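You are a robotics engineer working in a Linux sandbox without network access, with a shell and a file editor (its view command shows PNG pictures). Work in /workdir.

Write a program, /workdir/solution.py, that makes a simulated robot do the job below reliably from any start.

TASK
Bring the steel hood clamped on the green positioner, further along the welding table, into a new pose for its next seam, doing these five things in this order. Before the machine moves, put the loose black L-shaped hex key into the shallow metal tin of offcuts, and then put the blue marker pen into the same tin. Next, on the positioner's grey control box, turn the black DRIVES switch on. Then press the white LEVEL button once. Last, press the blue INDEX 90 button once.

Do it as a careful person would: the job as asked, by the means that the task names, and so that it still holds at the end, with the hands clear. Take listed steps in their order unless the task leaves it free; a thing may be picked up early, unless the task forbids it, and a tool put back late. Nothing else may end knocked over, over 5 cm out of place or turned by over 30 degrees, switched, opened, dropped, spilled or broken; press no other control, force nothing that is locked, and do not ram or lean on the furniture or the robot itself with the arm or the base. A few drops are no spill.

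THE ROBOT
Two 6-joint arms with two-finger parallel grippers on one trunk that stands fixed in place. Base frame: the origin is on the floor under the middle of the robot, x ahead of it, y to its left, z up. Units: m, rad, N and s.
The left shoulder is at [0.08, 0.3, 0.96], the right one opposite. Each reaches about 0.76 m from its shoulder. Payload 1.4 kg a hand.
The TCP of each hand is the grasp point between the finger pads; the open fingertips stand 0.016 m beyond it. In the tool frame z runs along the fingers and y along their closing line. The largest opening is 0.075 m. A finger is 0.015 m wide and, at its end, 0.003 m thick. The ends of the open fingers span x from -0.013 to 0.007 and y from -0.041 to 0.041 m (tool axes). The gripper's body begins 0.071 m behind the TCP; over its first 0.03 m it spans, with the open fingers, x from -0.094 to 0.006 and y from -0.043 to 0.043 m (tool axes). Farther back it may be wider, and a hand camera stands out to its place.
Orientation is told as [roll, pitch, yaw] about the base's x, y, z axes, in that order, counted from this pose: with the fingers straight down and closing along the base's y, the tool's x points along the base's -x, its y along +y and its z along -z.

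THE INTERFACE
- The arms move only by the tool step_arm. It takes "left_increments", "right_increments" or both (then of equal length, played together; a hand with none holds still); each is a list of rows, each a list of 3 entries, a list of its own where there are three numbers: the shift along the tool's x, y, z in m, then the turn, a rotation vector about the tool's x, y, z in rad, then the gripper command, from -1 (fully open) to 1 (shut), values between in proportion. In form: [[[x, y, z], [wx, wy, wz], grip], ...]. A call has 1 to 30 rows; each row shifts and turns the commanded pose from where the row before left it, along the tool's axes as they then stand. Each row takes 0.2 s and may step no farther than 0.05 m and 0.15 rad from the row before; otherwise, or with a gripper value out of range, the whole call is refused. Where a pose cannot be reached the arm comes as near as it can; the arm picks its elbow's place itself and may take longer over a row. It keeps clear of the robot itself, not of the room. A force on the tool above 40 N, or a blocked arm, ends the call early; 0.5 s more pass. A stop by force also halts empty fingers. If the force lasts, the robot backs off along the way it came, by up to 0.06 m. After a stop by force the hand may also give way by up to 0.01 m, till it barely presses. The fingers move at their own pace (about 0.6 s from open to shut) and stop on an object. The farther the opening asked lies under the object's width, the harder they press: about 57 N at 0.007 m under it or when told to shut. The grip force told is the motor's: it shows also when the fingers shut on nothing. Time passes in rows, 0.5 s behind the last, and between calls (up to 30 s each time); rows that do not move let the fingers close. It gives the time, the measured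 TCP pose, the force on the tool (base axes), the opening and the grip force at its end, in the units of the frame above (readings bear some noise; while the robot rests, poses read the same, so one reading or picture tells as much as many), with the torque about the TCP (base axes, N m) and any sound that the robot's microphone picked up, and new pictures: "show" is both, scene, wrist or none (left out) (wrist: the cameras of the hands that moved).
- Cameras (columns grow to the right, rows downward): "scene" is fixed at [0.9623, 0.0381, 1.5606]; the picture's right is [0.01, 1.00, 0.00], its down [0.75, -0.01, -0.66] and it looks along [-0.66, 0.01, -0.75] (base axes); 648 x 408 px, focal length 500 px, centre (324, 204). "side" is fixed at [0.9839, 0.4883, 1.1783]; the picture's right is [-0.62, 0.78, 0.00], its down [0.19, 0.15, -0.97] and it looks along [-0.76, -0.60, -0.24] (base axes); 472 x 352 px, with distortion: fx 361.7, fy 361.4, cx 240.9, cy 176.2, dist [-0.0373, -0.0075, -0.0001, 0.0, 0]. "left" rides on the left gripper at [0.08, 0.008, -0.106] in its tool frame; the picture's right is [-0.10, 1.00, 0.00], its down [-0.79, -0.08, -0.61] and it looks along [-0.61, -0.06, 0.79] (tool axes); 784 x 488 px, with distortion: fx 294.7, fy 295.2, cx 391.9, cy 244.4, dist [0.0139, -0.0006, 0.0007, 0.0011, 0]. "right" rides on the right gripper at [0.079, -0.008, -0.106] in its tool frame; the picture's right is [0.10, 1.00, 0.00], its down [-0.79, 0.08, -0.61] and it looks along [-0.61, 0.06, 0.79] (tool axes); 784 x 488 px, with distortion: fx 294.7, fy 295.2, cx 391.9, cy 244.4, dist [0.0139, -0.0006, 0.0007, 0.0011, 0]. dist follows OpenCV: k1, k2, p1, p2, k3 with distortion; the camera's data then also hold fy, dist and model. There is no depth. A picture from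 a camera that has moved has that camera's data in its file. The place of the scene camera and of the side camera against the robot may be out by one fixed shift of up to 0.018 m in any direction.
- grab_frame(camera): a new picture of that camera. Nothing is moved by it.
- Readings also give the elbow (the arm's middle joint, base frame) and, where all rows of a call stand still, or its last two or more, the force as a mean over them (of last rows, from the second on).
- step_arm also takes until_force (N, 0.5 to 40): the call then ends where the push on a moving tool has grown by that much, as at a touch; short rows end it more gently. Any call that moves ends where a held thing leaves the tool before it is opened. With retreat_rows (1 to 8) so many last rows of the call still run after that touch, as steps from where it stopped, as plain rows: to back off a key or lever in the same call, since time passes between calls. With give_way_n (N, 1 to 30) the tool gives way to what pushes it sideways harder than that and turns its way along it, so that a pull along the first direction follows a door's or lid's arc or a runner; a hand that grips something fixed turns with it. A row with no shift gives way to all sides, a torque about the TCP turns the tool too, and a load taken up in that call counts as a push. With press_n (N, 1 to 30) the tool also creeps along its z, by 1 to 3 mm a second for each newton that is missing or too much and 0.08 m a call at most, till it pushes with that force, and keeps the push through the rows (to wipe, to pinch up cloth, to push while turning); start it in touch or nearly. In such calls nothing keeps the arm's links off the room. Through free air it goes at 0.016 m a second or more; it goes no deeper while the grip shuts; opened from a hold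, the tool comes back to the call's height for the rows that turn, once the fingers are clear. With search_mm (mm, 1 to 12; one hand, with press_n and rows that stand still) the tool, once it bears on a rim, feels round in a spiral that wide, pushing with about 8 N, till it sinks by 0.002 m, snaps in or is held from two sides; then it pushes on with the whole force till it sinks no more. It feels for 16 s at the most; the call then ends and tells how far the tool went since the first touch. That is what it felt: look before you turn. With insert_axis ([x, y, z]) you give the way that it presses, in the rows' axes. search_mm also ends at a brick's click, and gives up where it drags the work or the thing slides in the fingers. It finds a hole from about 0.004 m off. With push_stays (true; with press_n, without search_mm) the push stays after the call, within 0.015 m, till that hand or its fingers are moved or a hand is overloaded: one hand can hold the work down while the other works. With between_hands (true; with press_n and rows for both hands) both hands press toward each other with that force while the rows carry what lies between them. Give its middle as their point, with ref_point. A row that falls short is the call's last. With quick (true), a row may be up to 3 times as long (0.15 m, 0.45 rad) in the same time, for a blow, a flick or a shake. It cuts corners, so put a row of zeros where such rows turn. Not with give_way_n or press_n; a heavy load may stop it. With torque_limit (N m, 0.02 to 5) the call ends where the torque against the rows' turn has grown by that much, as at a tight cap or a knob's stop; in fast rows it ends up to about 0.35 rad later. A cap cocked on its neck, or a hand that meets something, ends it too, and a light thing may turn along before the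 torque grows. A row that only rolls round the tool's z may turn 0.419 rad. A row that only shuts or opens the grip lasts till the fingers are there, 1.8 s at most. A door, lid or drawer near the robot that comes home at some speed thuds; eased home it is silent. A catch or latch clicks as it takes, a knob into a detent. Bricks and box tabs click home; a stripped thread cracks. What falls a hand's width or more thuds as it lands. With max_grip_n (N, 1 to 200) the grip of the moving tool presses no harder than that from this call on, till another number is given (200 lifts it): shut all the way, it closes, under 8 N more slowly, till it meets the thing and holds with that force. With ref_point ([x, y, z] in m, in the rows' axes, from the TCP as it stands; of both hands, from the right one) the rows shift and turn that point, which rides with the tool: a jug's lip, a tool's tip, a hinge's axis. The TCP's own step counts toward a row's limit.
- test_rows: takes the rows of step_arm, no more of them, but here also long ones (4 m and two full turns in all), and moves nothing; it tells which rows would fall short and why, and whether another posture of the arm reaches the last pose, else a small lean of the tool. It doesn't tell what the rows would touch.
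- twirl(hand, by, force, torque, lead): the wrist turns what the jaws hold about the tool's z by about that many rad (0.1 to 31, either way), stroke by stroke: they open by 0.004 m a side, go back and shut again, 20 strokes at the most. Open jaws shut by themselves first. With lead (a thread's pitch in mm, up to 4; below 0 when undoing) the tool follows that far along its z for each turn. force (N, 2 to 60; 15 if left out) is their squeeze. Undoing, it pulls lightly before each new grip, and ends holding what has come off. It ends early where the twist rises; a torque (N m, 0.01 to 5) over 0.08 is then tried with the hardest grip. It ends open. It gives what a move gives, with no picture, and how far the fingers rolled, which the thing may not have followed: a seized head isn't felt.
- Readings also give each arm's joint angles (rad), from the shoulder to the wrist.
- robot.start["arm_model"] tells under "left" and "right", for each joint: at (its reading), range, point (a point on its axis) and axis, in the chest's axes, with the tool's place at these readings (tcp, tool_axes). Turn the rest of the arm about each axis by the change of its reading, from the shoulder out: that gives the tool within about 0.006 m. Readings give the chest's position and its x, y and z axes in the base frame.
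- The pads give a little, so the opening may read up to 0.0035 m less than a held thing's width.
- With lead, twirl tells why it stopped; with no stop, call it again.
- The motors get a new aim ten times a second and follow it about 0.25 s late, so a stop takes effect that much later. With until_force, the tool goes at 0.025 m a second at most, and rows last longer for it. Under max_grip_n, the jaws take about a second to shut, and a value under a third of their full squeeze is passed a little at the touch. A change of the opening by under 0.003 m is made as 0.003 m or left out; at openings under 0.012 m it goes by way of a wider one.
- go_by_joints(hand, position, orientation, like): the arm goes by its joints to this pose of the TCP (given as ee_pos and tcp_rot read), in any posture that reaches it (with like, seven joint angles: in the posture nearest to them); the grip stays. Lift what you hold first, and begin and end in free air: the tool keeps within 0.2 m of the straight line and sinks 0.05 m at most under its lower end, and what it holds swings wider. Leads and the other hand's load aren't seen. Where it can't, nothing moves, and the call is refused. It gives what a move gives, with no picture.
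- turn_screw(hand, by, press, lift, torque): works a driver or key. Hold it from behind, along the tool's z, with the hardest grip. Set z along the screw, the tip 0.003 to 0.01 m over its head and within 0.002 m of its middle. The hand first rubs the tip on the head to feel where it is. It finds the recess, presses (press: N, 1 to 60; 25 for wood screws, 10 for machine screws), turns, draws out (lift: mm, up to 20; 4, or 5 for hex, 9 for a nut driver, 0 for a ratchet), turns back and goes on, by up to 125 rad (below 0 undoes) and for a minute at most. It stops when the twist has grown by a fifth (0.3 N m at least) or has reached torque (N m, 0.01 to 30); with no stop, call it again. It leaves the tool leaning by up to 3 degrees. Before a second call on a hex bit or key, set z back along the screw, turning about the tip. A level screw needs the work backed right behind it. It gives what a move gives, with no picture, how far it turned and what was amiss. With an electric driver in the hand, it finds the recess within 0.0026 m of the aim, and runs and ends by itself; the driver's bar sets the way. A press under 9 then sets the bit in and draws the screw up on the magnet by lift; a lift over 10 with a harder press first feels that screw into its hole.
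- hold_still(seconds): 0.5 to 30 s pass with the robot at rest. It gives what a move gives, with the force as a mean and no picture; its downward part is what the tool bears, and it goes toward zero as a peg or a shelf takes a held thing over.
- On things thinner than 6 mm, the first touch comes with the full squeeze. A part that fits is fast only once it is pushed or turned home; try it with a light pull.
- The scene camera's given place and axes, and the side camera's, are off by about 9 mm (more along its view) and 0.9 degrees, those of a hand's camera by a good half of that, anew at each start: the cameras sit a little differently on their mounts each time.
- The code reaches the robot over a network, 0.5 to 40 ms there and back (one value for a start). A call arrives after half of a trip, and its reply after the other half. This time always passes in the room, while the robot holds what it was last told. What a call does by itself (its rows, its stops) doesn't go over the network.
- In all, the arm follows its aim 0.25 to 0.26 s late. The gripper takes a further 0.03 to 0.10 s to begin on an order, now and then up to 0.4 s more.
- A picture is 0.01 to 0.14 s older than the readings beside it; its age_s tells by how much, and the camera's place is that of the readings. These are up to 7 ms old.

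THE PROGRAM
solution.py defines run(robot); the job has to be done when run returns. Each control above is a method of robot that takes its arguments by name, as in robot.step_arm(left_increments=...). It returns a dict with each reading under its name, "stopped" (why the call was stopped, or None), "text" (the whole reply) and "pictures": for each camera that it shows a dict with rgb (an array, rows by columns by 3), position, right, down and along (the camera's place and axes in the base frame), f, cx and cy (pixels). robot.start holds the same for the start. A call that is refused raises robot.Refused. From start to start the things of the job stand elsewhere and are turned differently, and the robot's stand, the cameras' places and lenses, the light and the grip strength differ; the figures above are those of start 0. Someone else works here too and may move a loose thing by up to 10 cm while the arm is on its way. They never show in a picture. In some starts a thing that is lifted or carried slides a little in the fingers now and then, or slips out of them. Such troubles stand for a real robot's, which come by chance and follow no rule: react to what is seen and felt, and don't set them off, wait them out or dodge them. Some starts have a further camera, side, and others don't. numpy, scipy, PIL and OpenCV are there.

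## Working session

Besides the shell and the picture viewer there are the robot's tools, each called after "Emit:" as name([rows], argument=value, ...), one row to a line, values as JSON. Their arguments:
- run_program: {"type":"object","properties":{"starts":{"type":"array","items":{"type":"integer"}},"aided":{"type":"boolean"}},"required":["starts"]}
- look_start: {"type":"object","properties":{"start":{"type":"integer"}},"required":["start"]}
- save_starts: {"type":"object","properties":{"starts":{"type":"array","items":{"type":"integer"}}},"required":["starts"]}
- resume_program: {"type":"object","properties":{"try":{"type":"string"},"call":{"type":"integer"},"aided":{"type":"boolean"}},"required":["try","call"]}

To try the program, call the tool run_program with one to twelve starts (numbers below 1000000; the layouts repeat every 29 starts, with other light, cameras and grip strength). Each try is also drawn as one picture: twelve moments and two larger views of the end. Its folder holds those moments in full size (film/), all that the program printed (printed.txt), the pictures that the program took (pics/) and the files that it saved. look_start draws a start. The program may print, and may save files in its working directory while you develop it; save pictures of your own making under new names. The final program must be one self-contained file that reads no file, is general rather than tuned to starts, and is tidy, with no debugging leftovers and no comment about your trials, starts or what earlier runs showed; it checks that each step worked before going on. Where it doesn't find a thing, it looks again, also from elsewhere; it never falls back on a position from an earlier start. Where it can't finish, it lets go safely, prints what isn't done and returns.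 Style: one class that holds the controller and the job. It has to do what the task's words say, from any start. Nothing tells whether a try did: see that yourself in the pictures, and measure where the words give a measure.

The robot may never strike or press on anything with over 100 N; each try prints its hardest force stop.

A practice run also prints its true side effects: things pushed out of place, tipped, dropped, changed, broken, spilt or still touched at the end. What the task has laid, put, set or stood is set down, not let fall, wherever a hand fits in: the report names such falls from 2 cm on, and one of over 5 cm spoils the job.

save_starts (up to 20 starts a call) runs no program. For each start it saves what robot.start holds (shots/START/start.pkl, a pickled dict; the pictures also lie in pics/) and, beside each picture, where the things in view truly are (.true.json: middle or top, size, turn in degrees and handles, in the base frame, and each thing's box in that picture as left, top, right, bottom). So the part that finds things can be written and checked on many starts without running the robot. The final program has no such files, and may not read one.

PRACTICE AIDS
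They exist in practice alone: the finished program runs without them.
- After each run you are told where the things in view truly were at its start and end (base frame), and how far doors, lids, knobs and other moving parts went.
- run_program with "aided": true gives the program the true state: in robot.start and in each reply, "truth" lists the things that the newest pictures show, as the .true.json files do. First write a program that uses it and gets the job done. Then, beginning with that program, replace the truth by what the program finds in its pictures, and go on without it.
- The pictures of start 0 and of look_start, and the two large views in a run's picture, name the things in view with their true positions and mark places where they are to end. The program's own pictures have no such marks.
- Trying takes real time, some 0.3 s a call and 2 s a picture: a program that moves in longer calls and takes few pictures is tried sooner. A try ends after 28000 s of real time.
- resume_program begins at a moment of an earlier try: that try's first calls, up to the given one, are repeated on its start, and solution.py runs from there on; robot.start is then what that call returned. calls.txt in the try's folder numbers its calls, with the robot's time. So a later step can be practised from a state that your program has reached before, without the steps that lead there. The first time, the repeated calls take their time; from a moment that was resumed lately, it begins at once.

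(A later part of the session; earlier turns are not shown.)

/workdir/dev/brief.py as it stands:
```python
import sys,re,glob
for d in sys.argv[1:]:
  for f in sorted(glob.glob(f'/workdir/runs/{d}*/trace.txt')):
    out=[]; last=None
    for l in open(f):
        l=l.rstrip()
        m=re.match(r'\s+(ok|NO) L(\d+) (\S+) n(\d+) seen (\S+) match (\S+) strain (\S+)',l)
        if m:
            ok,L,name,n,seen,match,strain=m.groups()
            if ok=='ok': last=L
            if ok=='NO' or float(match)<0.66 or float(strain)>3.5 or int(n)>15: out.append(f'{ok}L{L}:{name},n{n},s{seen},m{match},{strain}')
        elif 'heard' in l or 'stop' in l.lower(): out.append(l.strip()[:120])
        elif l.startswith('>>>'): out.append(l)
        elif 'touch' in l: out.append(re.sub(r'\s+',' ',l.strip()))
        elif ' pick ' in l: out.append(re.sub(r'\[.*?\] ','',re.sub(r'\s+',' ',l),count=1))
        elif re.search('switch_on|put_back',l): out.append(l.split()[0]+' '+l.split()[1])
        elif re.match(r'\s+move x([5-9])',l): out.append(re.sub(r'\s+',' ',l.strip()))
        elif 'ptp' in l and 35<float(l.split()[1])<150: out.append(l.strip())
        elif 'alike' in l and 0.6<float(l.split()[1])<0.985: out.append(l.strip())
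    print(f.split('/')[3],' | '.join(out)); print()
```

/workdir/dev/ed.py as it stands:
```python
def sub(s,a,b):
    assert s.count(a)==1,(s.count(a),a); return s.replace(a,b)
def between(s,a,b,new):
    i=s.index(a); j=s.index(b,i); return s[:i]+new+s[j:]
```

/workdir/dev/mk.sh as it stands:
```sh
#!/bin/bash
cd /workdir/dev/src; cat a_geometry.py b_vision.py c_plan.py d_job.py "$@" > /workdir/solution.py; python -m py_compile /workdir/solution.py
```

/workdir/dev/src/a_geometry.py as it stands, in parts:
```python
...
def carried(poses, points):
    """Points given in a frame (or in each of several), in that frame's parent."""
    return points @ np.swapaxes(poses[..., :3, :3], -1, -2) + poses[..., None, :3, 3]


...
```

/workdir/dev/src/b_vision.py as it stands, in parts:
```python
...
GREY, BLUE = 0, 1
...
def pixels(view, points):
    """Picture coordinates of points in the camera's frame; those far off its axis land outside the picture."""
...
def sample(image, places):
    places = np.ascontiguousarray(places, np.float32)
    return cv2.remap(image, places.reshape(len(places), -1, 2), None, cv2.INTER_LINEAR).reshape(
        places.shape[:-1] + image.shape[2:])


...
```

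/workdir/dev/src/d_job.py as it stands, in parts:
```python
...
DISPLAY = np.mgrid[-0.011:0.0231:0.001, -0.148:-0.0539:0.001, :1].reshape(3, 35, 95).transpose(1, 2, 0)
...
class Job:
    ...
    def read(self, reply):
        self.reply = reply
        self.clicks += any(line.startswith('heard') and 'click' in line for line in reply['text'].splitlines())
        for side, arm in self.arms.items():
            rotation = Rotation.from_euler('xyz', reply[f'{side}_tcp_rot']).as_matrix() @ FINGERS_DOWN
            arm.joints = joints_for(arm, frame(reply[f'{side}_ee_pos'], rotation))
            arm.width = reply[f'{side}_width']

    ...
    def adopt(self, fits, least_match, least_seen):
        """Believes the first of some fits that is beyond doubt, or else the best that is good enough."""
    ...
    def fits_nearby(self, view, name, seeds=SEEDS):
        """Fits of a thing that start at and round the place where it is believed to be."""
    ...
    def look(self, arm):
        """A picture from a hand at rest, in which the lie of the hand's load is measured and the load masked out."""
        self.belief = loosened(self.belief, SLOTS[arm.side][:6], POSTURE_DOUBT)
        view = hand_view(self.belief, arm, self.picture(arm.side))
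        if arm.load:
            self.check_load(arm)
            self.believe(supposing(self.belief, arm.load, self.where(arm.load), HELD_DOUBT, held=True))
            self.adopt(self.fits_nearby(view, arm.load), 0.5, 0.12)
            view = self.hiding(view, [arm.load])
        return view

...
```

```bash
cd /workdir; sed -n 250,500p dev/src/d_job.py
```

```text
            yield self.where(name)[:3, 3]
        self.park()
        for camera in ('scene', 'side'):
            if camera in self.robot.start['pictures']:
                fits = self.fits_within(make_view(camera, self.picture(camera)), name, area)
                for belief, fit in sorted(fits, key=lambda pair: -pair[1].match * min(pair[1].seen, 0.5))[:2]:
                    if fit.match > 0.45:
                        yield thing_pose(belief, name)[:3, 3]
        grid = product(np.arange(area[0] + 0.1, area[1] - 0.05, 0.12), np.arange(area[2] + 0.1, area[3], 0.13))
        hidden = (self.where('panel') @ [-0.2, -0.1, 0, 1])[:2] if 'panel' in self.belief.poses else (0.65, 0)
        for point in sorted(grid, key=lambda point: norm(np.subtract(point, hidden))):
            yield np.array([*point, THINGS[name].level])

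    def find(self, name, arm=None):
        """Looks for a thing until a hand's camera has it. Gives that arm."""
        for point in self.places_to_look(name):
            looker = arm or self.arms['left' if point[1] > 0.06 else 'right']
            view = self.look_at(looker, point + THINGS[name].middle)
            if self.track(view, name, point):
                for other in {'panel', 'tin'} - {name}:
                    self.adopt(self.fits_nearby(view, other, SEEDS[:6]), 0.75, 0.3)
                return looker
        raise RuntimeError(f'the {name} is nowhere to be seen')

    def survey(self):
        """Finds how each hand's camera sits, from the outline of its open fingers; then the panel and the tin."""
        for arm in self.arms.values():
            view = hand_view(self.belief, arm, self.picture(arm.side))
            belief = supposing(self.belief, 'fingers', frame(), [1e-4] * 6, held=True)
            if not self.adopt([fit_outline(belief, view, 'fingers', WIDE_SEARCH)], 0.5, 1):
                self.park()
                raise RuntimeError(f'the {arm.side} camera does not make out its fingers')
        self.find('panel')
        for arm in self.arms.values():
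            self.find('tin', arm)
        return True

    def display(self, arm):
        """The panel's display, straightened, once it has stopped changing."""
        self.find('panel', arm)
        latest = None
        for _ in range(12):
            view, earlier = self.look(arm), latest
            if not self.track(view, 'panel'):
                raise RuntimeError('the panel is out of sight')
            relative = inv(camera_pose(view, self.belief.mean)) @ self.where('panel')
            latest = cv2.GaussianBlur(sample(view.channels[..., GREY], pixels(view, carried(relative, DISPLAY))), (0, 0), 1)
            if np.ptp(latest) < 70:
                return None
            if earlier is not None and alike(earlier, latest, 0.97):
                return latest
            self.read(self.robot.hold_still(seconds=1.5))
        raise RuntimeError('the positioner does not come to rest')

    # ------------------------------------------------------------------------------------------------ handling

    def let_go(self, arm, pose, doubt):
        name, arm.load = arm.load, None
        self.believe(supposing(self.belief, name, pose, doubt))

    def check_load(self, arm):
        """Raises a setback if the fingers have lost their load, which is then sought under the hand."""
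        name = arm.load
        if name and not LOOSE[name].widths[0] < arm.width < LOOSE[name].widths[1]:
            pose = self.tool(arm) @ self.where(name)
            flat = turn(heading(pose[:3, 0]) * Z) @ turn(np.pi * X * (pose[2, 2] < 0))
            self.let_go(arm, frame([*pose[:2, 3], THINGS[name].level], flat), LYING_DOUBT)
            self.grip(arm, LOOSE[name].opening)
            raise RuntimeError(f'the {name} is not in the fingers')

    def touch_down(self, arm, goal):
        """Sinks from just above a goal until the fingertips bear on what is under them."""
        self.move(arm, raised(goal, 0.014), 0.0015)
        for depth in (0.004, 0.009, 0.014):
            self.follow(arm, self.line(arm, raised(goal, -depth), 0.008), in_air=False)
            if self.tool(arm)[2, 3] < goal[2, 3] - 0.0005:
                break

    def pick(self, arm, name, grasp):
        self.grip(arm, LOOSE[name].opening)
        goal = self.approach(arm, name, lambda: grasp_pose(self.belief, name, grasp), (0.07, 0.028))
        self.touch_down(arm, goal)
        arm.load, arm.picked_at = name, goal
        self.lifted.add(name)
        self.believe(supposing(self.belief, name, inv(goal) @ self.where(name), HELD_DOUBT, held=True))
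        self.grip(arm, 0)
        self.check_load(arm)
        self.rise(arm, 0.075)
        self.look(arm)

    def release(self, arm, doubt):
        self.check_load(arm)
        self.let_go(arm, raised(self.tool(arm) @ self.where(arm.load), -0.003), doubt)
        self.grip(arm, arm.width + 0.012)
        self.rise(arm, 0.06)

    def put_back(self, arm):
        self.travel(arm, raised(arm.picked_at, 0.06))
        self.move(arm, raised(arm.picked_at, 0.004), 0.003)
        self.release(arm, TUMBLED_DOUBT)

    def place(self, arm):
        def plan():
            poses, costs = placings(self.belief, arm, arm.load, self.where(arm.load))
            if costs.min() == np.inf:
                self.put_back(arm)
                raise RuntimeError('this grasp does not reach into the tin')
            turning = angle_between(poses, self.tool(arm))
            return poses[(costs + 0.3 * turning + np.where(turning > 0.2, 0.8, 2 * turning)).argmin()]

        goal = self.approach(arm, 'tin', plan, (0.075, 0.045))
        self.move(arm, raised(goal, 0.04), 0.0015)
        self.move(arm, goal, 0.003)
        if self.tool(arm)[2, 3] > goal[2, 3] + 0.012:
            raise RuntimeError(f'the {arm.load} does not go into the tin')
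        self.release(arm, TUMBLED_DOUBT)

    def put_away(self, name):
        """One round toward having a thing in the tin; true once it is seen to lie there."""
        arm = next((arm for arm in self.arms.values() if arm.load), None)
        if arm:
            self.check_load(arm)
            self.find('tin', arm)
        else:
            looker = self.find(name)
            if lies_in_tin(self.belief, name):
                return True
            arm, grasp = best_grasp(self.belief, self.arms.values(), name, self.scatter)
            if arm is not looker:
                self.find(name, arm)
                arm, grasp = best_grasp(self.belief, [arm], name, self.scatter)
            self.pick(arm, name, grasp)
        self.place(arm)
        return False

    # ------------------------------------------------------------------------------------------------ the controls

    def switch_on(self, switch):
        """Pushes the switch's tail round with the shut fingers; true once it is home and the display is lit."""
        stances = np.radians(list(product(range(-10, 41, 5), range(0, 68, 2), (-100, -90, -80))))
        costs = abs(stances - [0.5, 0, -np.pi / 2]) @ [0.5, 1, 0.5]
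        arm, rotation = best_stance(self.belief, list(self.arms.values()), SWITCH_WAY[0], stances, costs, ['switch'])
        was_lit, switch.lit = switch.lit, self.display(arm) is not None
        if switch.lit and (was_lit or self.clicks > switch.clicks):
            return True
        switch.clicks = self.clicks
        axes = turn(heading(self.where('panel')[:3, 3] - arm.base) * Z)
        way = [lambda point=point: on_panel(self.belief, point, rotation, PUSHING_EDGE) for point in SWITCH_WAY]
        self.grip(arm, 0)
        start = self.approach(arm, 'panel', lambda: nudged(way[0](), np.r_[axes @ [0, -0.016, 0.003], 0, 0, 0]),
                              (0.06, 0.025))
        self.move(arm, start, 0.0015)
        self.play(arm, [tool_pose(arm, joints_for(arm, arm.command) + 0.035 * np.eye(6)[0])])
        hold, wind = joints_for(arm, arm.command) - joints_for(arm, way[0]()), np.zeros(3)
        for goal, point in zip(way[1:], SWITCH_WAY[1:]):
            clicks = self.clicks
            for _ in range(4):
                self.play(arm, [tool_pose(arm, joints_for(arm, nudged(goal(), np.r_[axes @ wind, 0, 0, 0])) + hold)])
                miss = ((goal() - self.tool(arm)) @ [*PUSHING_EDGE, 1])[:3] @ axes
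                wind += np.clip(miss * [0.7, 2, 0.7], -0.008, 0.008)
                wind = np.clip(wind, [-0.008, -0.01, -0.01], [0.008, 0.04, 0.005])
                if self.clicks > clicks or abs(miss[0]) < 0.002 and (miss[1] < 0.002 or wind[1] == 0.04):
                    break
            if self.clicks > clicks and point[1] > -0.005:
                break
        self.follow(arm, self.line(arm, nudged(self.tool(arm), np.r_[-0.005, -0.005, 0.004, 0, 0, 0])), in_air=False)
        self.rise(arm, 0.05)
        return False

    def press(self, button, digits):
        """Presses a button unless it has clicked already; true once its digits on the display have changed."""
        arm = self.arms['left' if self.where('panel')[1, 3] + button.place[1] > 0 else 'right']
        outward = unit(((self.where('panel') @ [*button.place, 1])[:3] - arm.base) * [1, 1, 0])
        shown = self.display(arm)
        if shown is None:
            raise RuntimeError('the display is dark')
        if button.shown is None:
            button.shown, button.clicks = shown, self.clicks
        if not alike(shown[:, digits], button.shown[:, digits], 0.85):
            return True
        if self.clicks > button.clicks:
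            raise RuntimeError('the button has clicked, but the display has not changed')
        stances = np.radians(list(product((-15, 0, 15), range(0, 62, 3), range(-110, 111, 10))))
        costs = abs(stances - [0, 0, np.pi / 2]) @ [0.5, 2, 0.1]
        _, rotation = best_stance(self.belief, [arm], button.place + 0.002 * Z, stances + heading(outward) * X, costs,
                                  ['buttons'])
        tip = np.average(tip_corners(0), 0, np.exp((TIP - tip_corners(0) @ rotation[2]) / 0.001))
        self.grip(arm, 0)
        goal = self.approach(arm, 'panel', lambda: on_panel(self.belief, button.place, rotation, tip), (0.05, 0.025))
        per_newton = wind_up(arm, joints_for(arm, goal), tip, -Z)
        self.move(arm, tool_pose(arm, joints_for(arm, goal) - 2 * per_newton), 0.0015)
        if self.clicks == button.clicks:
            # One slow, steadily growing push straight down, so that the button neither bounces nor sheds the finger.
            start = joints_for(arm, arm.command)
            self.play(arm, [tool_pose(arm, start + force * per_newton) for force in range(1, button.force + 1)])
            button.force += 2
        self.follow(arm, self.line(arm, raised(goal, 0.04), 0.02), in_air=False)
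        return False

    # ------------------------------------------------------------------------------------------------ the whole

    def back_off(self):
        """Lifts any hand that is low down straight up."""
        for arm in self.arms.values():
            low = 0.9 - carried(self.tool(arm), self.bulk(arm))[:, 2].min()
            if low > 0.01:
                self.rise(arm, low)

    def insist(self, step, rounds):
        """Repeats a step until it reports that its result has been seen."""
        self.setbacks = 0
        for _ in range(rounds):
            try:
                self.back_off()
                if step():
                    return True
            except (RuntimeError, self.robot.Refused) as setback:
                self.setbacks += 1
                print(f'Setback: {setback}.')
        return False

    def withdraw(self):
        for arm in self.arms.values():
            self.check_load(arm)
            if arm.load:
                self.put_back(arm)
        self.park()
        return True

    def run(self):
        switch = Record(lit=False, clicks=0)
        level, index = (Record(place=place, shown=None, force=13) for place in (LEVEL_BUTTON, INDEX_BUTTON))
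        steps = [('find the control box and the tin', self.survey, 3),
                 ('put the hex key into the tin', lambda: self.put_away('key'), 12),
                 ('put the marker pen into the tin', lambda: self.put_away('marker'), 12),
                 ('turn the DRIVES switch on', lambda: self.switch_on(switch), 8),
                 ('press LEVEL', lambda: self.press(level, np.s_[48:]), 6),
                 ('press INDEX 90', lambda: self.press(index, np.s_[:48]), 6)]
        while steps and self.insist(*steps[0][1:]):
            steps.pop(0)
        undone = [text for text, _, _ in steps] + ([] if self.insist(self.withdraw, 3) else ['take the hands clear'])
        print(f"Not done: {'; '.join(undone)}." if undone else 'All five steps are done.')


def run(robot):
    Job(robot).run()
```

```bash
cd /workdir/dev; python - <<'E'
from ed import *
p='src/d_job.py'; s=open(p).read()
s=sub(s,"""            latest = cv2.GaussianBlur(sample(view.channels[..., GREY], pixels(view, carried(relative, DISPLAY))), (0, 0), 1)
""","""            patch = sample(view.channels[..., GREY], pixels(view, carried(relative, DISPLAY)))
            latest = cv2.GaussianBlur(patch, (0, 0), 1)
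""")
s=sub(s,"self.adopt(self.fits_nearby(view, arm.load), 0.5, 0.12)","self.adopt(self.fits_nearby(view, arm.load), 0.63, 0.12)")
open(p,'w').write(s)
E
./mk.sh x_debug.py; ls /workdir/runs | tail -5
```

```text
016_start17
016_start8
017_start8
018_start8
018_start9
```

Emit:
run_program(starts=[10,11,12,13,14,15], aided=true)

```text
start 10: the program ran to its end; ended at 230 s after 151 calls; force stops 0; side effects: none; picture: runs/019_start10/film.png
truly, at the start (base frame, m): hex key middle [0.288, -0.205, 0.802], turned -55.0 degrees; offcut tin middle [0.393, -0.007, 0.822], turned -162.0 degrees; marker pen middle [0.321, 0.225, 0.809], turned 65.0 degrees; drives switch middle [0.626, -0.036, 0.875], turned to 0.0 degrees (shut 0.0, open 90.0); LEVEL button middle [0.546, -0.027, 0.871], slid to -0.0 (shut 0.0, open 0.004); INDEX 90 button middle [0.546, -0.12, 0.871], slid to -0.0 (shut 0.0, open 0.004); TURN button middle [0.546, -0.257, 0.871], slid to -0.0 (shut 0.0, open 0.004); pliers middle [0.552, 0.333, 0.808], turned 12.0 degrees; TILT - button middle [0.546, -0.213, 0.871], slid to -0.0 (shut 0.0, open 0.004); TILT + button middle [0.546, -0.166, 0.871], slid to -0.0 (shut 0.0, open 0.004); red emergency stop button middle [0.637, -0.242, 0.893], slid to 0.0 (shut 0.0, open 0.008); WELD POS button middle [0.546, -0.073, 0.871], slid to -0.0 (shut 0.0, open 0.004); steel offcut middle [0.376, -0.037, 0.807], turned -139.0 degrees; steel offcut middle [0.41, 0.023, 0.807], turned -170.0 degrees; steel offcut middle [0.426, -0.016, 0.807], turned -172.0 degrees; steel offcut middle [0.36, 0.002, 0.807], turned 178.0 degrees
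truly, at the end (base frame, m): hex key middle [0.397, -0.008, 0.812], turned -12.0 degrees; offcut tin middle [0.393, -0.007, 0.822], turned -162.0 degrees; marker pen middle [0.396, -0.008, 0.822], turned -14.0 degrees; drives switch middle [0.626, -0.036, 0.875], turned to 90.0 degrees (shut 0.0, open 90.0); LEVEL button middle [0.546, -0.027, 0.871], slid to -0.0 (shut 0.0, open 0.004); INDEX 90 button middle [0.546, -0.12, 0.871], slid to -0.0 (shut 0.0, open 0.004); TURN button middle [0.546, -0.257, 0.871], slid to -0.0 (shut 0.0, open 0.004); pliers middle [0.552, 0.333, 0.808], turned 12.0 degrees; TILT - button middle [0.546, -0.213, 0.871], slid to -0.0 (shut 0.0, open 0.004); TILT + button middle [0.546, -0.166, 0.871], slid to -0.0 (shut 0.0, open 0.004); red emergency stop button middle [0.637, -0.242, 0.893], slid to 0.0 (shut 0.0, open 0.008); steel offcut middle [0.376, -0.037, 0.807], turned -139.0 degrees
truly, parts that move: drives switch turns from 0 (shut) to 90 (open) degrees: 0 at the start, 0 to 90 on the way, 90 at the end; LEVEL button slides from 0 (shut) to 4 (open) mm: -0 at the start, -0 to 4 on the way, -0 at the end; INDEX 90 button slides from 0 (shut) to 4 (open) mm: -0 at the start, -0 to 4 on the way, -0 at the end; TURN button slides from 0 (shut) to 4 (open) mm: -0 at the start, -0 to -0 on the way, -0 at the end; TILT - button slides from 0 (shut) to 4 (open) mm: -0 at the start, -0 to -0 on the way, -0 at the end; TILT + button slides from 0 (shut) to 4 (open) mm: -0 at the start, -0 to -0 on the way, -0 at the end; red emergency stop button slides from 0 (shut) to 8 (open) mm: 0 at the start, 0 to 0 on the way, 0 at the end; WELD POS button slides from 0 (shut) to 4 (open) mm: -0 at the start, -0 to -0 on the way, -0 at the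 end
Setback: the key is not where it was.
All five steps are done.

start 11: the program ran to its end; ended at 218 s after 139 calls; force stops 0; side effects: none; picture: runs/019_start11/film.png
truly, at the start (base frame, m): hex key middle [0.317, -0.229, 0.802], turned 108.0 degrees; offcut tin middle [0.389, 0.017, 0.822], turned -131.0 degrees; marker pen middle [0.405, 0.242, 0.809], turned 4.0 degrees; drives switch middle [0.676, -0.086, 0.875], turned to 0.0 degrees (shut 0.0, open 90.0); LEVEL button middle [0.596, -0.077, 0.871], slid to -0.0 (shut 0.0, open 0.004); INDEX 90 button middle [0.596, -0.17, 0.871], slid to -0.0 (shut 0.0, open 0.004); TURN button middle [0.596, -0.307, 0.871], slid to -0.0 (shut 0.0, open 0.004); TILT - button middle [0.596, -0.262, 0.871], slid to -0.0 (shut 0.0, open 0.004); pliers middle [0.602, 0.283, 0.808], turned 12.0 degrees; TILT + button middle [0.596, -0.216, 0.871], slid to -0.0 (shut 0.0, open 0.004); steel offcut middle [0.388, 0.052, 0.807], turned -138.0 degrees; WELD POS button middle [0.596, -0.123, 0.871], slid to -0.0 (shut 0.0, open 0.004); steel offcut middle [0.422, 0.027, 0.807], turned -141.0 degrees; red emergency stop button middle [0.687, -0.292, 0.893], slid to 0.0 (shut 0.0, open 0.008); steel offcut middle [0.39, -0.018, 0.807], turned -107.0 degrees; steel offcut middle [0.356, 0.007, 0.807], turned -151.0 degrees
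truly, at the end (base frame, m): hex key middle [0.387, 0.018, 0.812], turned -99.0 degrees; offcut tin middle [0.389, 0.017, 0.822], turned -131.0 degrees; marker pen middle [0.393, 0.017, 0.822], turned 18.0 degrees; drives switch middle [0.676, -0.086, 0.875], turned to 90.0 degrees (shut 0.0, open 90.0); LEVEL button middle [0.596, -0.077, 0.871], slid to -0.0 (shut 0.0, open 0.004); INDEX 90 button middle [0.596, -0.17, 0.871], slid to -0.0 (shut 0.0, open 0.004); TURN button middle [0.596, -0.307, 0.871], slid to -0.0 (shut 0.0, open 0.004); pliers middle [0.602, 0.283, 0.808], turned 12.0 degrees; TILT - button middle [0.596, -0.262, 0.871], slid to -0.0 (shut 0.0, open 0.004); copper gas nozzle middle [0.618, 0.607, 0.817], turned -135.0 degrees; TILT + button middle [0.596, -0.216, 0.871], slid to -0.0 (shut 0.0, open 0.004); steel offcut middle [0.388, 0.052, 0.807], turned -138.0 degrees
truly, parts that move: drives switch turns from 0 (shut) to 90 (open) degrees: 0 at the start, 0 to 90 on the way, 90 at the end; LEVEL button slides from 0 (shut) to 4 (open) mm: -0 at the start, -0 to 4 on the way, -0 at the end; INDEX 90 button slides from 0 (shut) to 4 (open) mm: -0 at the start, -0 to 4 on the way, -0 at the end; TURN button slides from 0 (shut) to 4 (open) mm: -0 at the start, -0 to -0 on the way, -0 at the end; TILT - button slides from 0 (shut) to 4 (open) mm: -0 at the start, -0 to -0 on the way, -0 at the end; TILT + button slides from 0 (shut) to 4 (open) mm: -0 at the start, -0 to -0 on the way, -0 at the end; WELD POS button slides from 0 (shut) to 4 (open) mm: -0 at the start, -0 to -0 on the way, -0 at the end; red emergency stop button slides from 0 (shut) to 8 (open) mm: 0 at the start, 0 to 0 on the way, 0 at the end
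All five steps are done.

start 12: the program ran to its end; ended at 273 s after 153 calls; force stops 0; side effects: none; picture: runs/019_start12/film.png
truly, at the start (base frame, m): hex key middle [0.293, -0.028, 0.802], turned -131.0 degrees; offcut tin middle [0.316, 0.139, 0.822], turned -22.0 degrees; marker pen middle [0.434, 0.244, 0.809], turned -83.0 degrees; drives switch middle [0.676, 0.014, 0.875], turned to 0.0 degrees (shut 0.0, open 90.0); LEVEL button middle [0.596, 0.023, 0.871], slid to -0.0 (shut 0.0, open 0.004); INDEX 90 button middle [0.596, -0.07, 0.871], slid to -0.0 (shut 0.0, open 0.004); steel offcut middle [0.348, 0.151, 0.807], turned 2.0 degrees; steel offcut middle [0.296, 0.167, 0.807], turned -31.0 degrees; steel offcut middle [0.336, 0.111, 0.807], turned -42.0 degrees; steel offcut middle [0.284, 0.127, 0.807], turned -29.0 degrees; pliers middle [0.602, 0.383, 0.808], turned 12.0 degrees; TURN button middle [0.596, -0.207, 0.871], slid to -0.0 (shut 0.0, open 0.004); TILT - button middle [0.596, -0.163, 0.871], slid to -0.0 (shut 0.0, open 0.004); TILT + button middle [0.596, -0.116, 0.871], slid to -0.0 (shut 0.0, open 0.004); red emergency stop button middle [0.687, -0.192, 0.893], slid to 0.0 (shut 0.0, open 0.008); WELD POS button middle [0.596, -0.023, 0.871], slid to -0.0 (shut 0.0, open 0.004)
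truly, at the end (base frame, m): hex key middle [0.318, 0.139, 0.812], turned -171.0 degrees; offcut tin middle [0.316, 0.139, 0.822], turned -22.0 degrees; marker pen middle [0.317, 0.136, 0.822], turned -53.0 degrees; drives switch middle [0.676, 0.014, 0.875], turned to 90.0 degrees (shut 0.0, open 90.0); LEVEL button middle [0.596, 0.023, 0.871], slid to -0.0 (shut 0.0, open 0.004); INDEX 90 button middle [0.596, -0.07, 0.871], slid to -0.0 (shut 0.0, open 0.004); steel offcut middle [0.296, 0.167, 0.807], turned -31.0 degrees; steel offcut middle [0.348, 0.151, 0.807], turned 2.0 degrees; steel offcut middle [0.284, 0.127, 0.807], turned -29.0 degrees; pliers middle [0.602, 0.383, 0.808], turned 12.0 degrees; TURN button middle [0.596, -0.207, 0.871], slid to -0.0 (shut 0.0, open 0.004)
truly, parts that move: drives switch turns from 0 (shut) to 90 (open) degrees: 0 at the start, 0 to 90 on the way, 90 at the end; LEVEL button slides from 0 (shut) to 4 (open) mm: -0 at the start, -0 to 4 on the way, -0 at the end; INDEX 90 button slides from 0 (shut) to 4 (open) mm: -0 at the start, -0 to 4 on the way, -0 at the end; TURN button slides from 0 (shut) to 4 (open) mm: -0 at the start, -0 to -0 on the way, -0 at the end; TILT - button slides from 0 (shut) to 4 (open) mm: -0 at the start, -0 to -0 on the way, -0 at the end; TILT + button slides from 0 (shut) to 4 (open) mm: -0 at the start, -0 to -0 on the way, -0 at the end; red emergency stop button slides from 0 (shut) to 8 (open) mm: 0 at the start, 0 to 0 on the way, 0 at the end; WELD POS button slides from 0 (shut) to 4 (open) mm: -0 at the start, -0 to -0 on the way, -0 at the end
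All five steps are done.

start 13: the program ran to its end; ended at 260 s after 168 calls; force stops 0; side effects: none; picture: runs/019_start13/film.png
truly, at the start (base frame, m): hex key middle [0.287, -0.166, 0.802], turned 132.0 degrees; offcut tin middle [0.391, 0.03, 0.822], turned 76.0 degrees; marker pen middle [0.549, 0.148, 0.809], turned 156.0 degrees; drives switch middle [0.676, -0.036, 0.875], turned to 0.0 degrees (shut 0.0, open 90.0); LEVEL button middle [0.596, -0.027, 0.871], slid to -0.0 (shut 0.0, open 0.004); INDEX 90 button middle [0.596, -0.12, 0.871], slid to -0.0 (shut 0.0, open 0.004); TURN button middle [0.596, -0.257, 0.871], slid to -0.0 (shut 0.0, open 0.004); pliers middle [0.602, 0.333, 0.808], turned 12.0 degrees; TILT - button middle [0.596, -0.213, 0.871], slid to -0.0 (shut 0.0, open 0.004); TILT + button middle [0.596, -0.166, 0.871], slid to -0.0 (shut 0.0, open 0.004); steel offcut middle [0.374, 0.06, 0.807], turned 100.0 degrees; steel offcut middle [0.416, 0.054, 0.807], turned 57.0 degrees; red emergency stop button middle [0.687, -0.242, 0.893], slid to 0.0 (shut 0.0, open 0.008); WELD POS button middle [0.596, -0.073, 0.871], slid to -0.0 (shut 0.0, open 0.004); steel offcut middle [0.366, 0.006, 0.807], turned 67.0 degrees; steel offcut middle [0.408, 0.0, 0.807], turned 69.0 degrees
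truly, at the end (base frame, m): hex key middle [0.389, 0.03, 0.812], turned -71.0 degrees; offcut tin middle [0.391, 0.03, 0.822], turned 76.0 degrees; marker pen middle [0.391, 0.029, 0.822], turned 108.0 degrees; drives switch middle [0.676, -0.036, 0.875], turned to 90.0 degrees (shut 0.0, open 90.0); LEVEL button middle [0.596, -0.027, 0.871], slid to -0.0 (shut 0.0, open 0.004); INDEX 90 button middle [0.596, -0.12, 0.871], slid to -0.0 (shut 0.0, open 0.004); pliers middle [0.602, 0.333, 0.808], turned 12.0 degrees; TURN button middle [0.596, -0.257, 0.871], slid to -0.0 (shut 0.0, open 0.004); TILT - button middle [0.596, -0.213, 0.871], slid to -0.0 (shut 0.0, open 0.004); steel offcut middle [0.374, 0.06, 0.807], turned 100.0 degrees; steel offcut middle [0.416, 0.054, 0.807], turned 57.0 degrees
truly, parts that move: drives switch turns from 0 (shut) to 90 (open) degrees: 0 at the start, 0 to 90 on the way, 90 at the end; LEVEL button slides from 0 (shut) to 4 (open) mm: -0 at the start, -0 to 4 on the way, -0 at the end; INDEX 90 button slides from 0 (shut) to 4 (open) mm: -0 at the start, -0 to 4 on the way, -0 at the end; TURN button slides from 0 (shut) to 4 (open) mm: -0 at the start, -0 to -0 on the way, -0 at the end; TILT - button slides from 0 (shut) to 4 (open) mm: -0 at the start, -0 to -0 on the way, -0 at the end; TILT + button slides from 0 (shut) to 4 (open) mm: -0 at the start, -0 to -0 on the way, -0 at the end; red emergency stop button slides from 0 (shut) to 8 (open) mm: 0 at the start, 0 to 0 on the way, 0 at the end; WELD POS button slides from 0 (shut) to 4 (open) mm: -0 at the start, -0 to -0 on the way, -0 at the end
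All five steps are done.

start 14: the program ran to its end; ended at 258 s after 156 calls; force stops 0; side effects: none; picture: runs/019_start14/film.png
truly, at the start (base frame, m): hex key middle [0.279, -0.081, 0.802], turned -42.0 degrees; offcut tin middle [0.367, 0.061, 0.822], turned 29.0 degrees; marker pen middle [0.474, 0.214, 0.809], turned -19.0 degrees; drives switch middle [0.676, 0.014, 0.875], turned to 0.0 degrees (shut 0.0, open 90.0); LEVEL button middle [0.596, 0.023, 0.871], slid to -0.0 (shut 0.0, open 0.004); INDEX 90 button middle [0.596, -0.07, 0.871], slid to -0.0 (shut 0.0, open 0.004); TURN button middle [0.596, -0.207, 0.871], slid to -0.0 (shut 0.0, open 0.004); steel offcut middle [0.378, 0.094, 0.807], turned 52.0 degrees; pliers middle [0.602, 0.383, 0.808], turned 12.0 degrees; TILT - button middle [0.596, -0.163, 0.871], slid to -0.0 (shut 0.0, open 0.004); steel offcut middle [0.402, 0.059, 0.807], turned 9.0 degrees; steel offcut middle [0.332, 0.063, 0.807], turned 19.0 degrees; TILT + button middle [0.596, -0.116, 0.871], slid to -0.0 (shut 0.0, open 0.004); steel offcut middle [0.356, 0.028, 0.807], turned 22.0 degrees; red emergency stop button middle [0.687, -0.192, 0.893], slid to 0.0 (shut 0.0, open 0.008); WELD POS button middle [0.596, -0.023, 0.871], slid to -0.0 (shut 0.0, open 0.004)
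truly, at the end (base frame, m): hex key middle [0.368, 0.062, 0.812], turned -2.0 degrees; offcut tin middle [0.367, 0.061, 0.822], turned 29.0 degrees; marker pen middle [0.37, 0.06, 0.822], turned -3.0 degrees; drives switch middle [0.676, 0.014, 0.875], turned to 89.8 degrees (shut 0.0, open 90.0); LEVEL button middle [0.596, 0.023, 0.871], slid to -0.0 (shut 0.0, open 0.004); INDEX 90 button middle [0.596, -0.07, 0.871], slid to -0.0 (shut 0.0, open 0.004); pliers middle [0.602, 0.383, 0.808], turned 12.0 degrees; TURN button middle [0.596, -0.207, 0.871], slid to -0.0 (shut 0.0, open 0.004); steel offcut middle [0.378, 0.094, 0.807], turned 52.0 degrees; steel offcut middle [0.332, 0.063, 0.807], turned 19.0 degrees; TILT - button middle [0.596, -0.163, 0.871], slid to -0.0 (shut 0.0, open 0.004)
truly, parts that move: drives switch turns from 0 (shut) to 90 (open) degrees: 0 at the start, 0 to 89.8 on the way, 89.8 at the end; LEVEL button slides from 0 (shut) to 4 (open) mm: -0 at the start, -0 to 4 on the way, -0 at the end; INDEX 90 button slides from 0 (shut) to 4 (open) mm: -0 at the start, -0 to 4 on the way, -0 at the end; TURN button slides from 0 (shut) to 4 (open) mm: -0 at the start, -0 to -0 on the way, -0 at the end; TILT - button slides from 0 (shut) to 4 (open) mm: -0 at the start, -0 to -0 on the way, -0 at the end; TILT + button slides from 0 (shut) to 4 (open) mm: -0 at the start, -0 to -0 on the way, -0 at the end; red emergency stop button slides from 0 (shut) to 8 (open) mm: 0 at the start, 0 to 0 on the way, 0 at the end; WELD POS button slides from 0 (shut) to 4 (open) mm: -0 at the start, -0 to -0 on the way, -0 at the end
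All five steps are done.

start 15: the program ran to its end; ended at 248 s after 162 calls; force stops 1, the hardest at 40 N; side effects: none; picture: runs/019_start15/film.png
truly, at the start (base frame, m): hex key middle [0.293, -0.162, 0.802], turned -126.0 degrees; offcut tin middle [0.336, 0.071, 0.822], turned 21.0 degrees; marker pen middle [0.337, 0.242, 0.809], turned 63.0 degrees; drives switch middle [0.626, -0.036, 0.875], turned to 0.0 degrees (shut 0.0, open 90.0); LEVEL button middle [0.546, -0.027, 0.871], slid to -0.0 (shut 0.0, open 0.004); INDEX 90 button middle [0.546, -0.12, 0.871], slid to -0.0 (shut 0.0, open 0.004); TURN button middle [0.546, -0.257, 0.871], slid to -0.0 (shut 0.0, open 0.004); pliers middle [0.552, 0.333, 0.808], turned 12.0 degrees; TILT - button middle [0.546, -0.213, 0.871], slid to -0.0 (shut 0.0, open 0.004); TILT + button middle [0.546, -0.166, 0.871], slid to -0.0 (shut 0.0, open 0.004); steel offcut middle [0.351, 0.102, 0.807], turned 45.0 degrees; red emergency stop button middle [0.637, -0.242, 0.893], slid to 0.0 (shut 0.0, open 0.008); steel offcut middle [0.37, 0.064, 0.807], turned 2.0 degrees; steel offcut middle [0.302, 0.078, 0.807], turned 12.0 degrees; WELD POS button middle [0.546, -0.073, 0.871], slid to -0.0 (shut 0.0, open 0.004); steel offcut middle [0.321, 0.04, 0.807], turned 14.0 degrees
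truly, at the end (base frame, m): hex key middle [0.336, 0.073, 0.812], turned -125.0 degrees; offcut tin middle [0.336, 0.071, 0.822], turned 21.0 degrees; marker pen middle [0.339, 0.072, 0.821], turned 52.0 degrees; drives switch middle [0.626, -0.036, 0.875], turned to 90.0 degrees (shut 0.0, open 90.0); LEVEL button middle [0.546, -0.027, 0.871], slid to -0.0 (shut 0.0, open 0.004); INDEX 90 button middle [0.546, -0.12, 0.871], slid to -0.0 (shut 0.0, open 0.004); pliers middle [0.552, 0.333, 0.808], turned 12.0 degrees; TURN button middle [0.546, -0.257, 0.871], slid to -0.0 (shut 0.0, open 0.004); TILT - button middle [0.546, -0.213, 0.871], slid to -0.0 (shut 0.0, open 0.004); steel offcut middle [0.351, 0.102, 0.807], turned 45.0 degrees; steel offcut middle [0.302, 0.078, 0.807], turned 12.0 degrees; TILT + button middle [0.546, -0.166, 0.871], slid to -0.0 (shut 0.0, open 0.004); steel offcut middle [0.37, 0.064, 0.807], turned 2.0 degrees; red emergency stop button middle [0.637, -0.242, 0.893], slid to 0.0 (shut 0.0, open 0.008); wire brush middle [0.65, 0.45, 0.82], turned 3.0 degrees; steel offcut middle [0.321, 0.04, 0.807], turned 14.0 degrees
truly, parts that move: drives switch turns from 0 (shut) to 90 (open) degrees: 0 at the start, 0 to 90 on the way, 90 at the end; LEVEL button slides from 0 (shut) to 4 (open) mm: -0 at the start, -0 to 4 on the way, -0 at the end; INDEX 90 button slides from 0 (shut) to 4 (open) mm: -0 at the start, -0 to 4 on the way, -0 at the end; TURN button slides from 0 (shut) to 4 (open) mm: -0 at the start, -0 to -0 on the way, -0 at the end; TILT - button slides from 0 (shut) to 4 (open) mm: -0 at the start, -0 to -0 on the way, -0 at the end; TILT + button slides from 0 (shut) to 4 (open) mm: -0 at the start, -0 to -0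 on the way, -0 at the end; red emergency stop button slides from 0 (shut) to 8 (open) mm: 0 at the start, 0 to 0 on the way, 0 at the end; WELD POS button slides from 0 (shut) to 4 (open) mm: -0 at the start, -0 to -0 on the way, -0 at the end
Setback: the right arm stopped early (stopped in row 1 (right hand): the force on the tool passed its limit at 40 N (the readings are from after the stop); the commanded pose is now the measured one).
All five steps are done.
```

```bash
cd /workdir; python dev/brief.py 019; grep -n -B12 -A8 "Setback" runs/019_start15/trace.txt
```

```text
019_start10 57.1 pick right key [0. 5. 0.] | NOL11:key,n15,s0.80,m0.00,0.0 | NOL11:key,n5,s0.70,m0.19,0.4 | >>> Setback: the key is not where it was. | NOL12:key,n15,s1.00,m0.00,0.0 | NOL12:key,n1,s1.00,m0.00,0.0 | 68.2 pick right key [0. 5. 0.] | touch [ 1. -0.4 -0.5] [0.9, -0.4, 13.2] | 108.2 pick left marker [ 0. 15. 0.] | touch [ 0.2 1.4 -1.2] [-1.2, -0.6, 5.3] | NOL24:marker(held),n15,s0.63,m0.62,0.1 | NOL25:marker(held),n15,s0.65,m0.62,0.1 | 148.5 switch_on | t 175.8 ['heard: click'] | 178.0 switch_on | t 199.1 ['heard: click'] | t 217.3 ['heard: click'] | >>> All five steps are done.

019_start11 57.5 pick right key [180. 30. 0.] | touch [ 0.6 -1.1 -0.2] [-1.7, 2.8, 14.7] | 105.6 pick left marker [ 0. 10. 0.] | touch [ 0.1 0.3 -1.9] [1.0, -0.2, 4.9] | 144.8 switch_on | t 164.4 ['heard: click'] | 166.7 switch_on | t 188.6 ['heard: click'] | t 206.2 ['heard: click'] | >>> All five steps are done.

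019_start12 66.5 pick right key [180. 30. 0.] | touch [0. 0.1 1.1] [-3.8, -5.0, 17.1] | NOL13:key(held),n15,s0.61,m0.57,0.5 | NOL14:key(held),n15,s0.67,m0.37,0.3 | 125.0 pick left marker [ 0. 10. 0.] | touch [ 2. 0.2 -2.3] [-1.3, -0.3, 2.7] | NOL21:marker(held),n15,s0.63,m0.58,0.2 | 153.3 switch_on | t 188.7 ['heard: click'] | 191.1 switch_on | t 228.2 ['heard: click'] | t 259.5 ['heard: click'] | >>> All five steps are done.

019_start13 NOL9:key,n5,s0.41,m0.53,0.3 | NOL10:key,n5,s1.00,m0.13,0.1 | 84.5 pick right key [180. 30. 0.] | touch [ 0.1 -0.6 0.5] [-1.7, 0.0, 14.0] | okL16:key(held),n15,s0.59,m0.64,0.1 | 134.2 pick left marker [180. 20. 0.] | touch [ 0.4 -0.7 -1.1] [-12.8, 3.1, 3.3] | 173.5 switch_on | move x6 [0.6 0.1 1.6] elbow 0.67 | t 204.8 ['heard: click'] | 207.1 switch_on | t 227.7 ['heard: click'] | t 247.6 ['heard: click'] | >>> All five steps are done.

019_start14 okL10:key,n15,s1.00,m0.58,1.1 | 82.4 pick left key [0. 5. 0.] | touch [-0.5 0.7 0.7] [0.4, -0.5, 8.9] | 136.9 pick left marker [ 0. 10. 0.] | touch [ 0.8 -0.4 -1.1] [-0.1, 0.2, 2.9] | 177.9 switch_on | t 203.0 ['heard: click'] | 205.4 switch_on | t 228.8 ['heard: click'] | t 246.1 ['heard: click'] | >>> All five steps are done.

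019_start15 57.9 pick right key [180. 30. 0.] | touch [-0.1 -0.3 -2.1] [-9.3, -6.0, 27.3] | t 71.9 ['stops so far: 1, the hardest at 40 N', 'stopped in row 1 (right hand): the force on the tool passed its limit a | >>> Setback: the right arm stopped early (stopped in row 1 (right hand): the force on the tool passed its limit at 40 N  | t 74.3 ['stops so far: 1, the hardest at 40 N'] | t 79.1 ['stops so far: 1, the hardest at 40 N'] | t 83.2 ['stops so far: 1, the hardest at 40 N'] | t 84.9 ['stops so far: 1, the hardest at 40 N'] | t 86.4 ['stops so far: 1, the hardest at 40 N'] | t 87.4 ['stops so far: 1, the hardest at 40 N'] | t 88.3 ['stops so far: 1, the hardest at 40 N'] | t 89.0 ['stops so far: 1, the hardest at 40 N'] | t 90.8 ['stops so far: 1, the hardest at 40 N'] | t 91.7 ['stops so far: 1, the hardest at 40 N'] | t 93.4 ['stops so far: 1, the hardest at 40 N'] | t 94.3 ['stops so far: 1, the hardest at 40 N'] | t 100.9 ['stops so far: 1, the hardest at 40 N'] | t 102.2 ['stops so far: 1, the hardest at 40 N'] | t 108.4 ['stops so far: 1, the hardest at 40 N'] | t 114.6 ['stops so far: 1, the hardest at 40 N'] | t 120.7 ['stops so far: 1, the hardest at 40 N'] | 120.7 pick left marker [ 0. 10. 0.] | t 122.7 ['stops so far: 1, the hardest at 40 N'] | t 127.7 ['stops so far: 1, the hardest at 40 N'] | t 129.8 ['stops so far: 1, the hardest at 40 N'] | t 131.1 ['stops so far: 1, the hardest at 40 N'] | t 131.8 ['stops so far: 1, the hardest at 40 N'] | t 132.5 ['stops so far: 1, the hardest at 40 N'] | t 133.2 ['stops so far: 1, the hardest at 40 N'] | t 134.3 ['stops so far: 1, the hardest at 40 N'] | touch [ 1.4 0.1 -1.9] [-0.6, 0.4, 4.3] | t 135.5 ['stops so far: 1, the hardest at 40 N'] | t 137.4 ['stops so far: 1, the hardest at 40 N'] | t 141.1 ['stops so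 far: 1, the hardest at 40 N'] | t 142.7 ['stops so far: 1, the hardest at 40 N'] | t 143.7 ['stops so far: 1, the hardest at 40 N'] | t 145.2 ['stops so far: 1, the hardest at 40 N'] | t 146.3 ['stops so far: 1, the hardest at 40 N'] | t 147.8 ['stops so far: 1, the hardest at 40 N'] | t 148.8 ['stops so far: 1, the hardest at 40 N'] | t 150.3 ['stops so far: 1, the hardest at 40 N'] | 150.3 switch_on | t 157.1 ['stops so far: 1, the hardest at 40 N'] | t 163.7 ['stops so far: 1, the hardest at 40 N'] | t 164.4 ['stops so far: 1, the hardest at 40 N'] | t 165.9 ['stops so far: 1, the hardest at 40 N'] | t 172.0 ['stops so far: 1, the hardest at 40 N'] | t 173.8 ['stops so far: 1, the hardest at 40 N'] | t 174.8 ['stops so far: 1, the hardest at 40 N'] | t 175.8 ['stops so far: 1, the hardest at 40 N'] | t 177.0 ['stops so far: 1, the hardest at 40 N'] | t 177.7 ['stops so far: 1, the hardest at 40 N'] | t 178.4 ['stops so far: 1, the hardest at 40 N'] | t 179.1 ['stops so far: 1, the hardest at 40 N'] | t 179.8 ['stops so far: 1, the hardest at 40 N'] | t 180.6 ['stops so far: 1, the hardest at 40 N'] | t 181.3 ['stops so far: 1, the hardest at 40 N'] | t 182.1 ['stops so far: 1, the hardest at 40 N'] | t 182.8 ['stops so far: 1, the hardest at 40 N'] | t 183.6 ['stops so far: 1, the hardest at 40 N'] | t 184.3 ['stops so far: 1, the hardest at 40 N'] | t 185.0 ['stops so far: 1, the hardest at 40 N'] | t 185.7 ['stops so far: 1, the hardest at 40 N'] | t 186.4 ['stops so far: 1, the hardest at 40 N'] | t 187.2 ['stops so far: 1, the hardest at 40 N'] | t 187.9 ['stops so far: 1, the hardest at 40 N'] | t 188.6 ['stops so far: 1, the hardest at 40 N'] | t 189.3 ['stops so far: 1, the hardest at 40 N'] | t 190.1 ['stops so far: 1, the hardest at 40 N'] | t 190.8 ['stops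 so far: 1, the hardest at 40 N'] | t 191.5 ['stops so far: 1, the hardest at 40 N'] | t 192.2 ['stops so far: 1, the hardest at 40 N'] | t 192.9 ['stops so far: 1, the hardest at 40 N'] | t 193.7 ['stops so far: 1, the hardest at 40 N'] | t 194.4 ['stops so far: 1, the hardest at 40 N'] | t 195.1 ['stops so far: 1, the hardest at 40 N'] | t 195.8 ['stops so far: 1, the hardest at 40 N'] | t 196.5 ['heard: click', 'stops so far: 1, the hardest at 40 N'] | t 197.2 ['stops so far: 1, the hardest at 40 N'] | t 198.8 ['stops so far: 1, the hardest at 40 N'] | 198.8 switch_on | t 201.1 ['stops so far: 1, the hardest at 40 N'] | t 203.3 ['stops so far: 1, the hardest at 40 N'] | t 204.1 ['stops so far: 1, the hardest at 40 N'] | t 206.3 ['stops so far: 1, the hardest at 40 N'] | t 213.2 ['stops so far: 1, the hardest at 40 N'] | t 214.6 ['stops so far: 1, the hardest at 40 N'] | t 215.6 ['stops so far: 1, the hardest at 40 N'] | t 218.7 ['heard: click', 'stops so far: 1, the hardest at 40 N'] | t 220.0 ['stops so far: 1, the hardest at 40 N'] | t 221.9 ['stops so far: 1, the hardest at 40 N'] | t 224.2 ['stops so far: 1, the hardest at 40 N'] | t 225.1 ['stops so far: 1, the hardest at 40 N'] | t 227.4 ['stops so far: 1, the hardest at 40 N'] | t 229.6 ['stops so far: 1, the hardest at 40 N'] | t 230.9 ['stops so far: 1, the hardest at 40 N'] | t 232.0 ['stops so far: 1, the hardest at 40 N'] | t 235.1 ['heard: click', 'stops so far: 1, the hardest at 40 N'] | t 236.4 ['stops so far: 1, the hardest at 40 N'] | t 238.2 ['stops so far: 1, the hardest at 40 N'] | t 240.5 ['stops so far: 1, the hardest at 40 N'] | t 247.2 ['stops so far: 1, the hardest at 40 N'] | t 247.9 ['stops so far: 1, the hardest at 40 N'] | >>> All five steps are done.

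11-43.4 put_away ['key']
12-43.4 find ['key']
13-   ok L9 key n1 seen 1.00 match 1.00 strain 0.6 [ 285.6 -163.4  802.4] [  -0.    0. -125.] ([0.293, -0.162, 0.802], -126.0) 0.5s
14-   ok L9 panel n1 seen 0.50 match 0.87 strain 1.6 [619.4 -34.2 861.9] [-0.  0.  0.] ([0.626, -0.036, 0.875], None) 0.0s
15-57.9 pick right key [0.005, -0.0155, 0] [180.  30.   0.]
16-   grip 0.028 -> 0.0282
17-   ok L10 key n1 seen 1.00 match 0.88 strain 1.2 [ 286.1 -162.2  802.4] [  -0.    0. -126.] ([0.293, -0.162, 0.802], -126.0) 0.0s
18-   move x1 [-0.5 -0.4  0. ] elbow 2.36
19-   ok L11 key n1 seen 1.00 match 0.98 strain 0.6 [ 285.1 -162.4  802.5] [   0.    0. -126.] ([0.293, -0.162, 0.802], -126.0) 0.0s
20-   move x1 [-0.9  0.6 -0.2] elbow 2.41
21-   touch [-0.1 -0.3 -2.1] [-9.3, -6.0, 27.3]
22-   t 71.9 ['stops so far: 1, the hardest at 40 N', 'stopped in row 1 (right hand): the force on the tool passed its limit at 40 N (the readings are from after the stop); the commanded pose is now the me']
23:>>> Setback: the right arm stopped early (stopped in row 1 (right hand): the force on the tool passed its limit at 40 N (the readings are from after the stop); the commanded pose is now the measured one).
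24-   t 74.3 ['stops so far: 1, the hardest at 40 N']
25-74.3 put_away ['key']
26-74.3 find ['tin', 'right']
27-   t 79.1 ['stops so far: 1, the hardest at 40 N']
28-   ok L12 key(held) n15 seen 0.61 match 0.78 strain 0.4 [  1.3 -16.2  16. ] [-178.   31.    2.] ([0.304, 0.04, 0.976], -37.0) 0.2s
29-   ok L12 tin n1 seen 0.86 match 0.94 strain 0.8 [328.5  72.  844.7] [ 0. -0. 21.] ([0.336, 0.071, 0.822], 21.0) 0.0s
30-79.1 place ['right']
31-   t 83.2 ['stops so far: 1, the hardest at 40 N']
```

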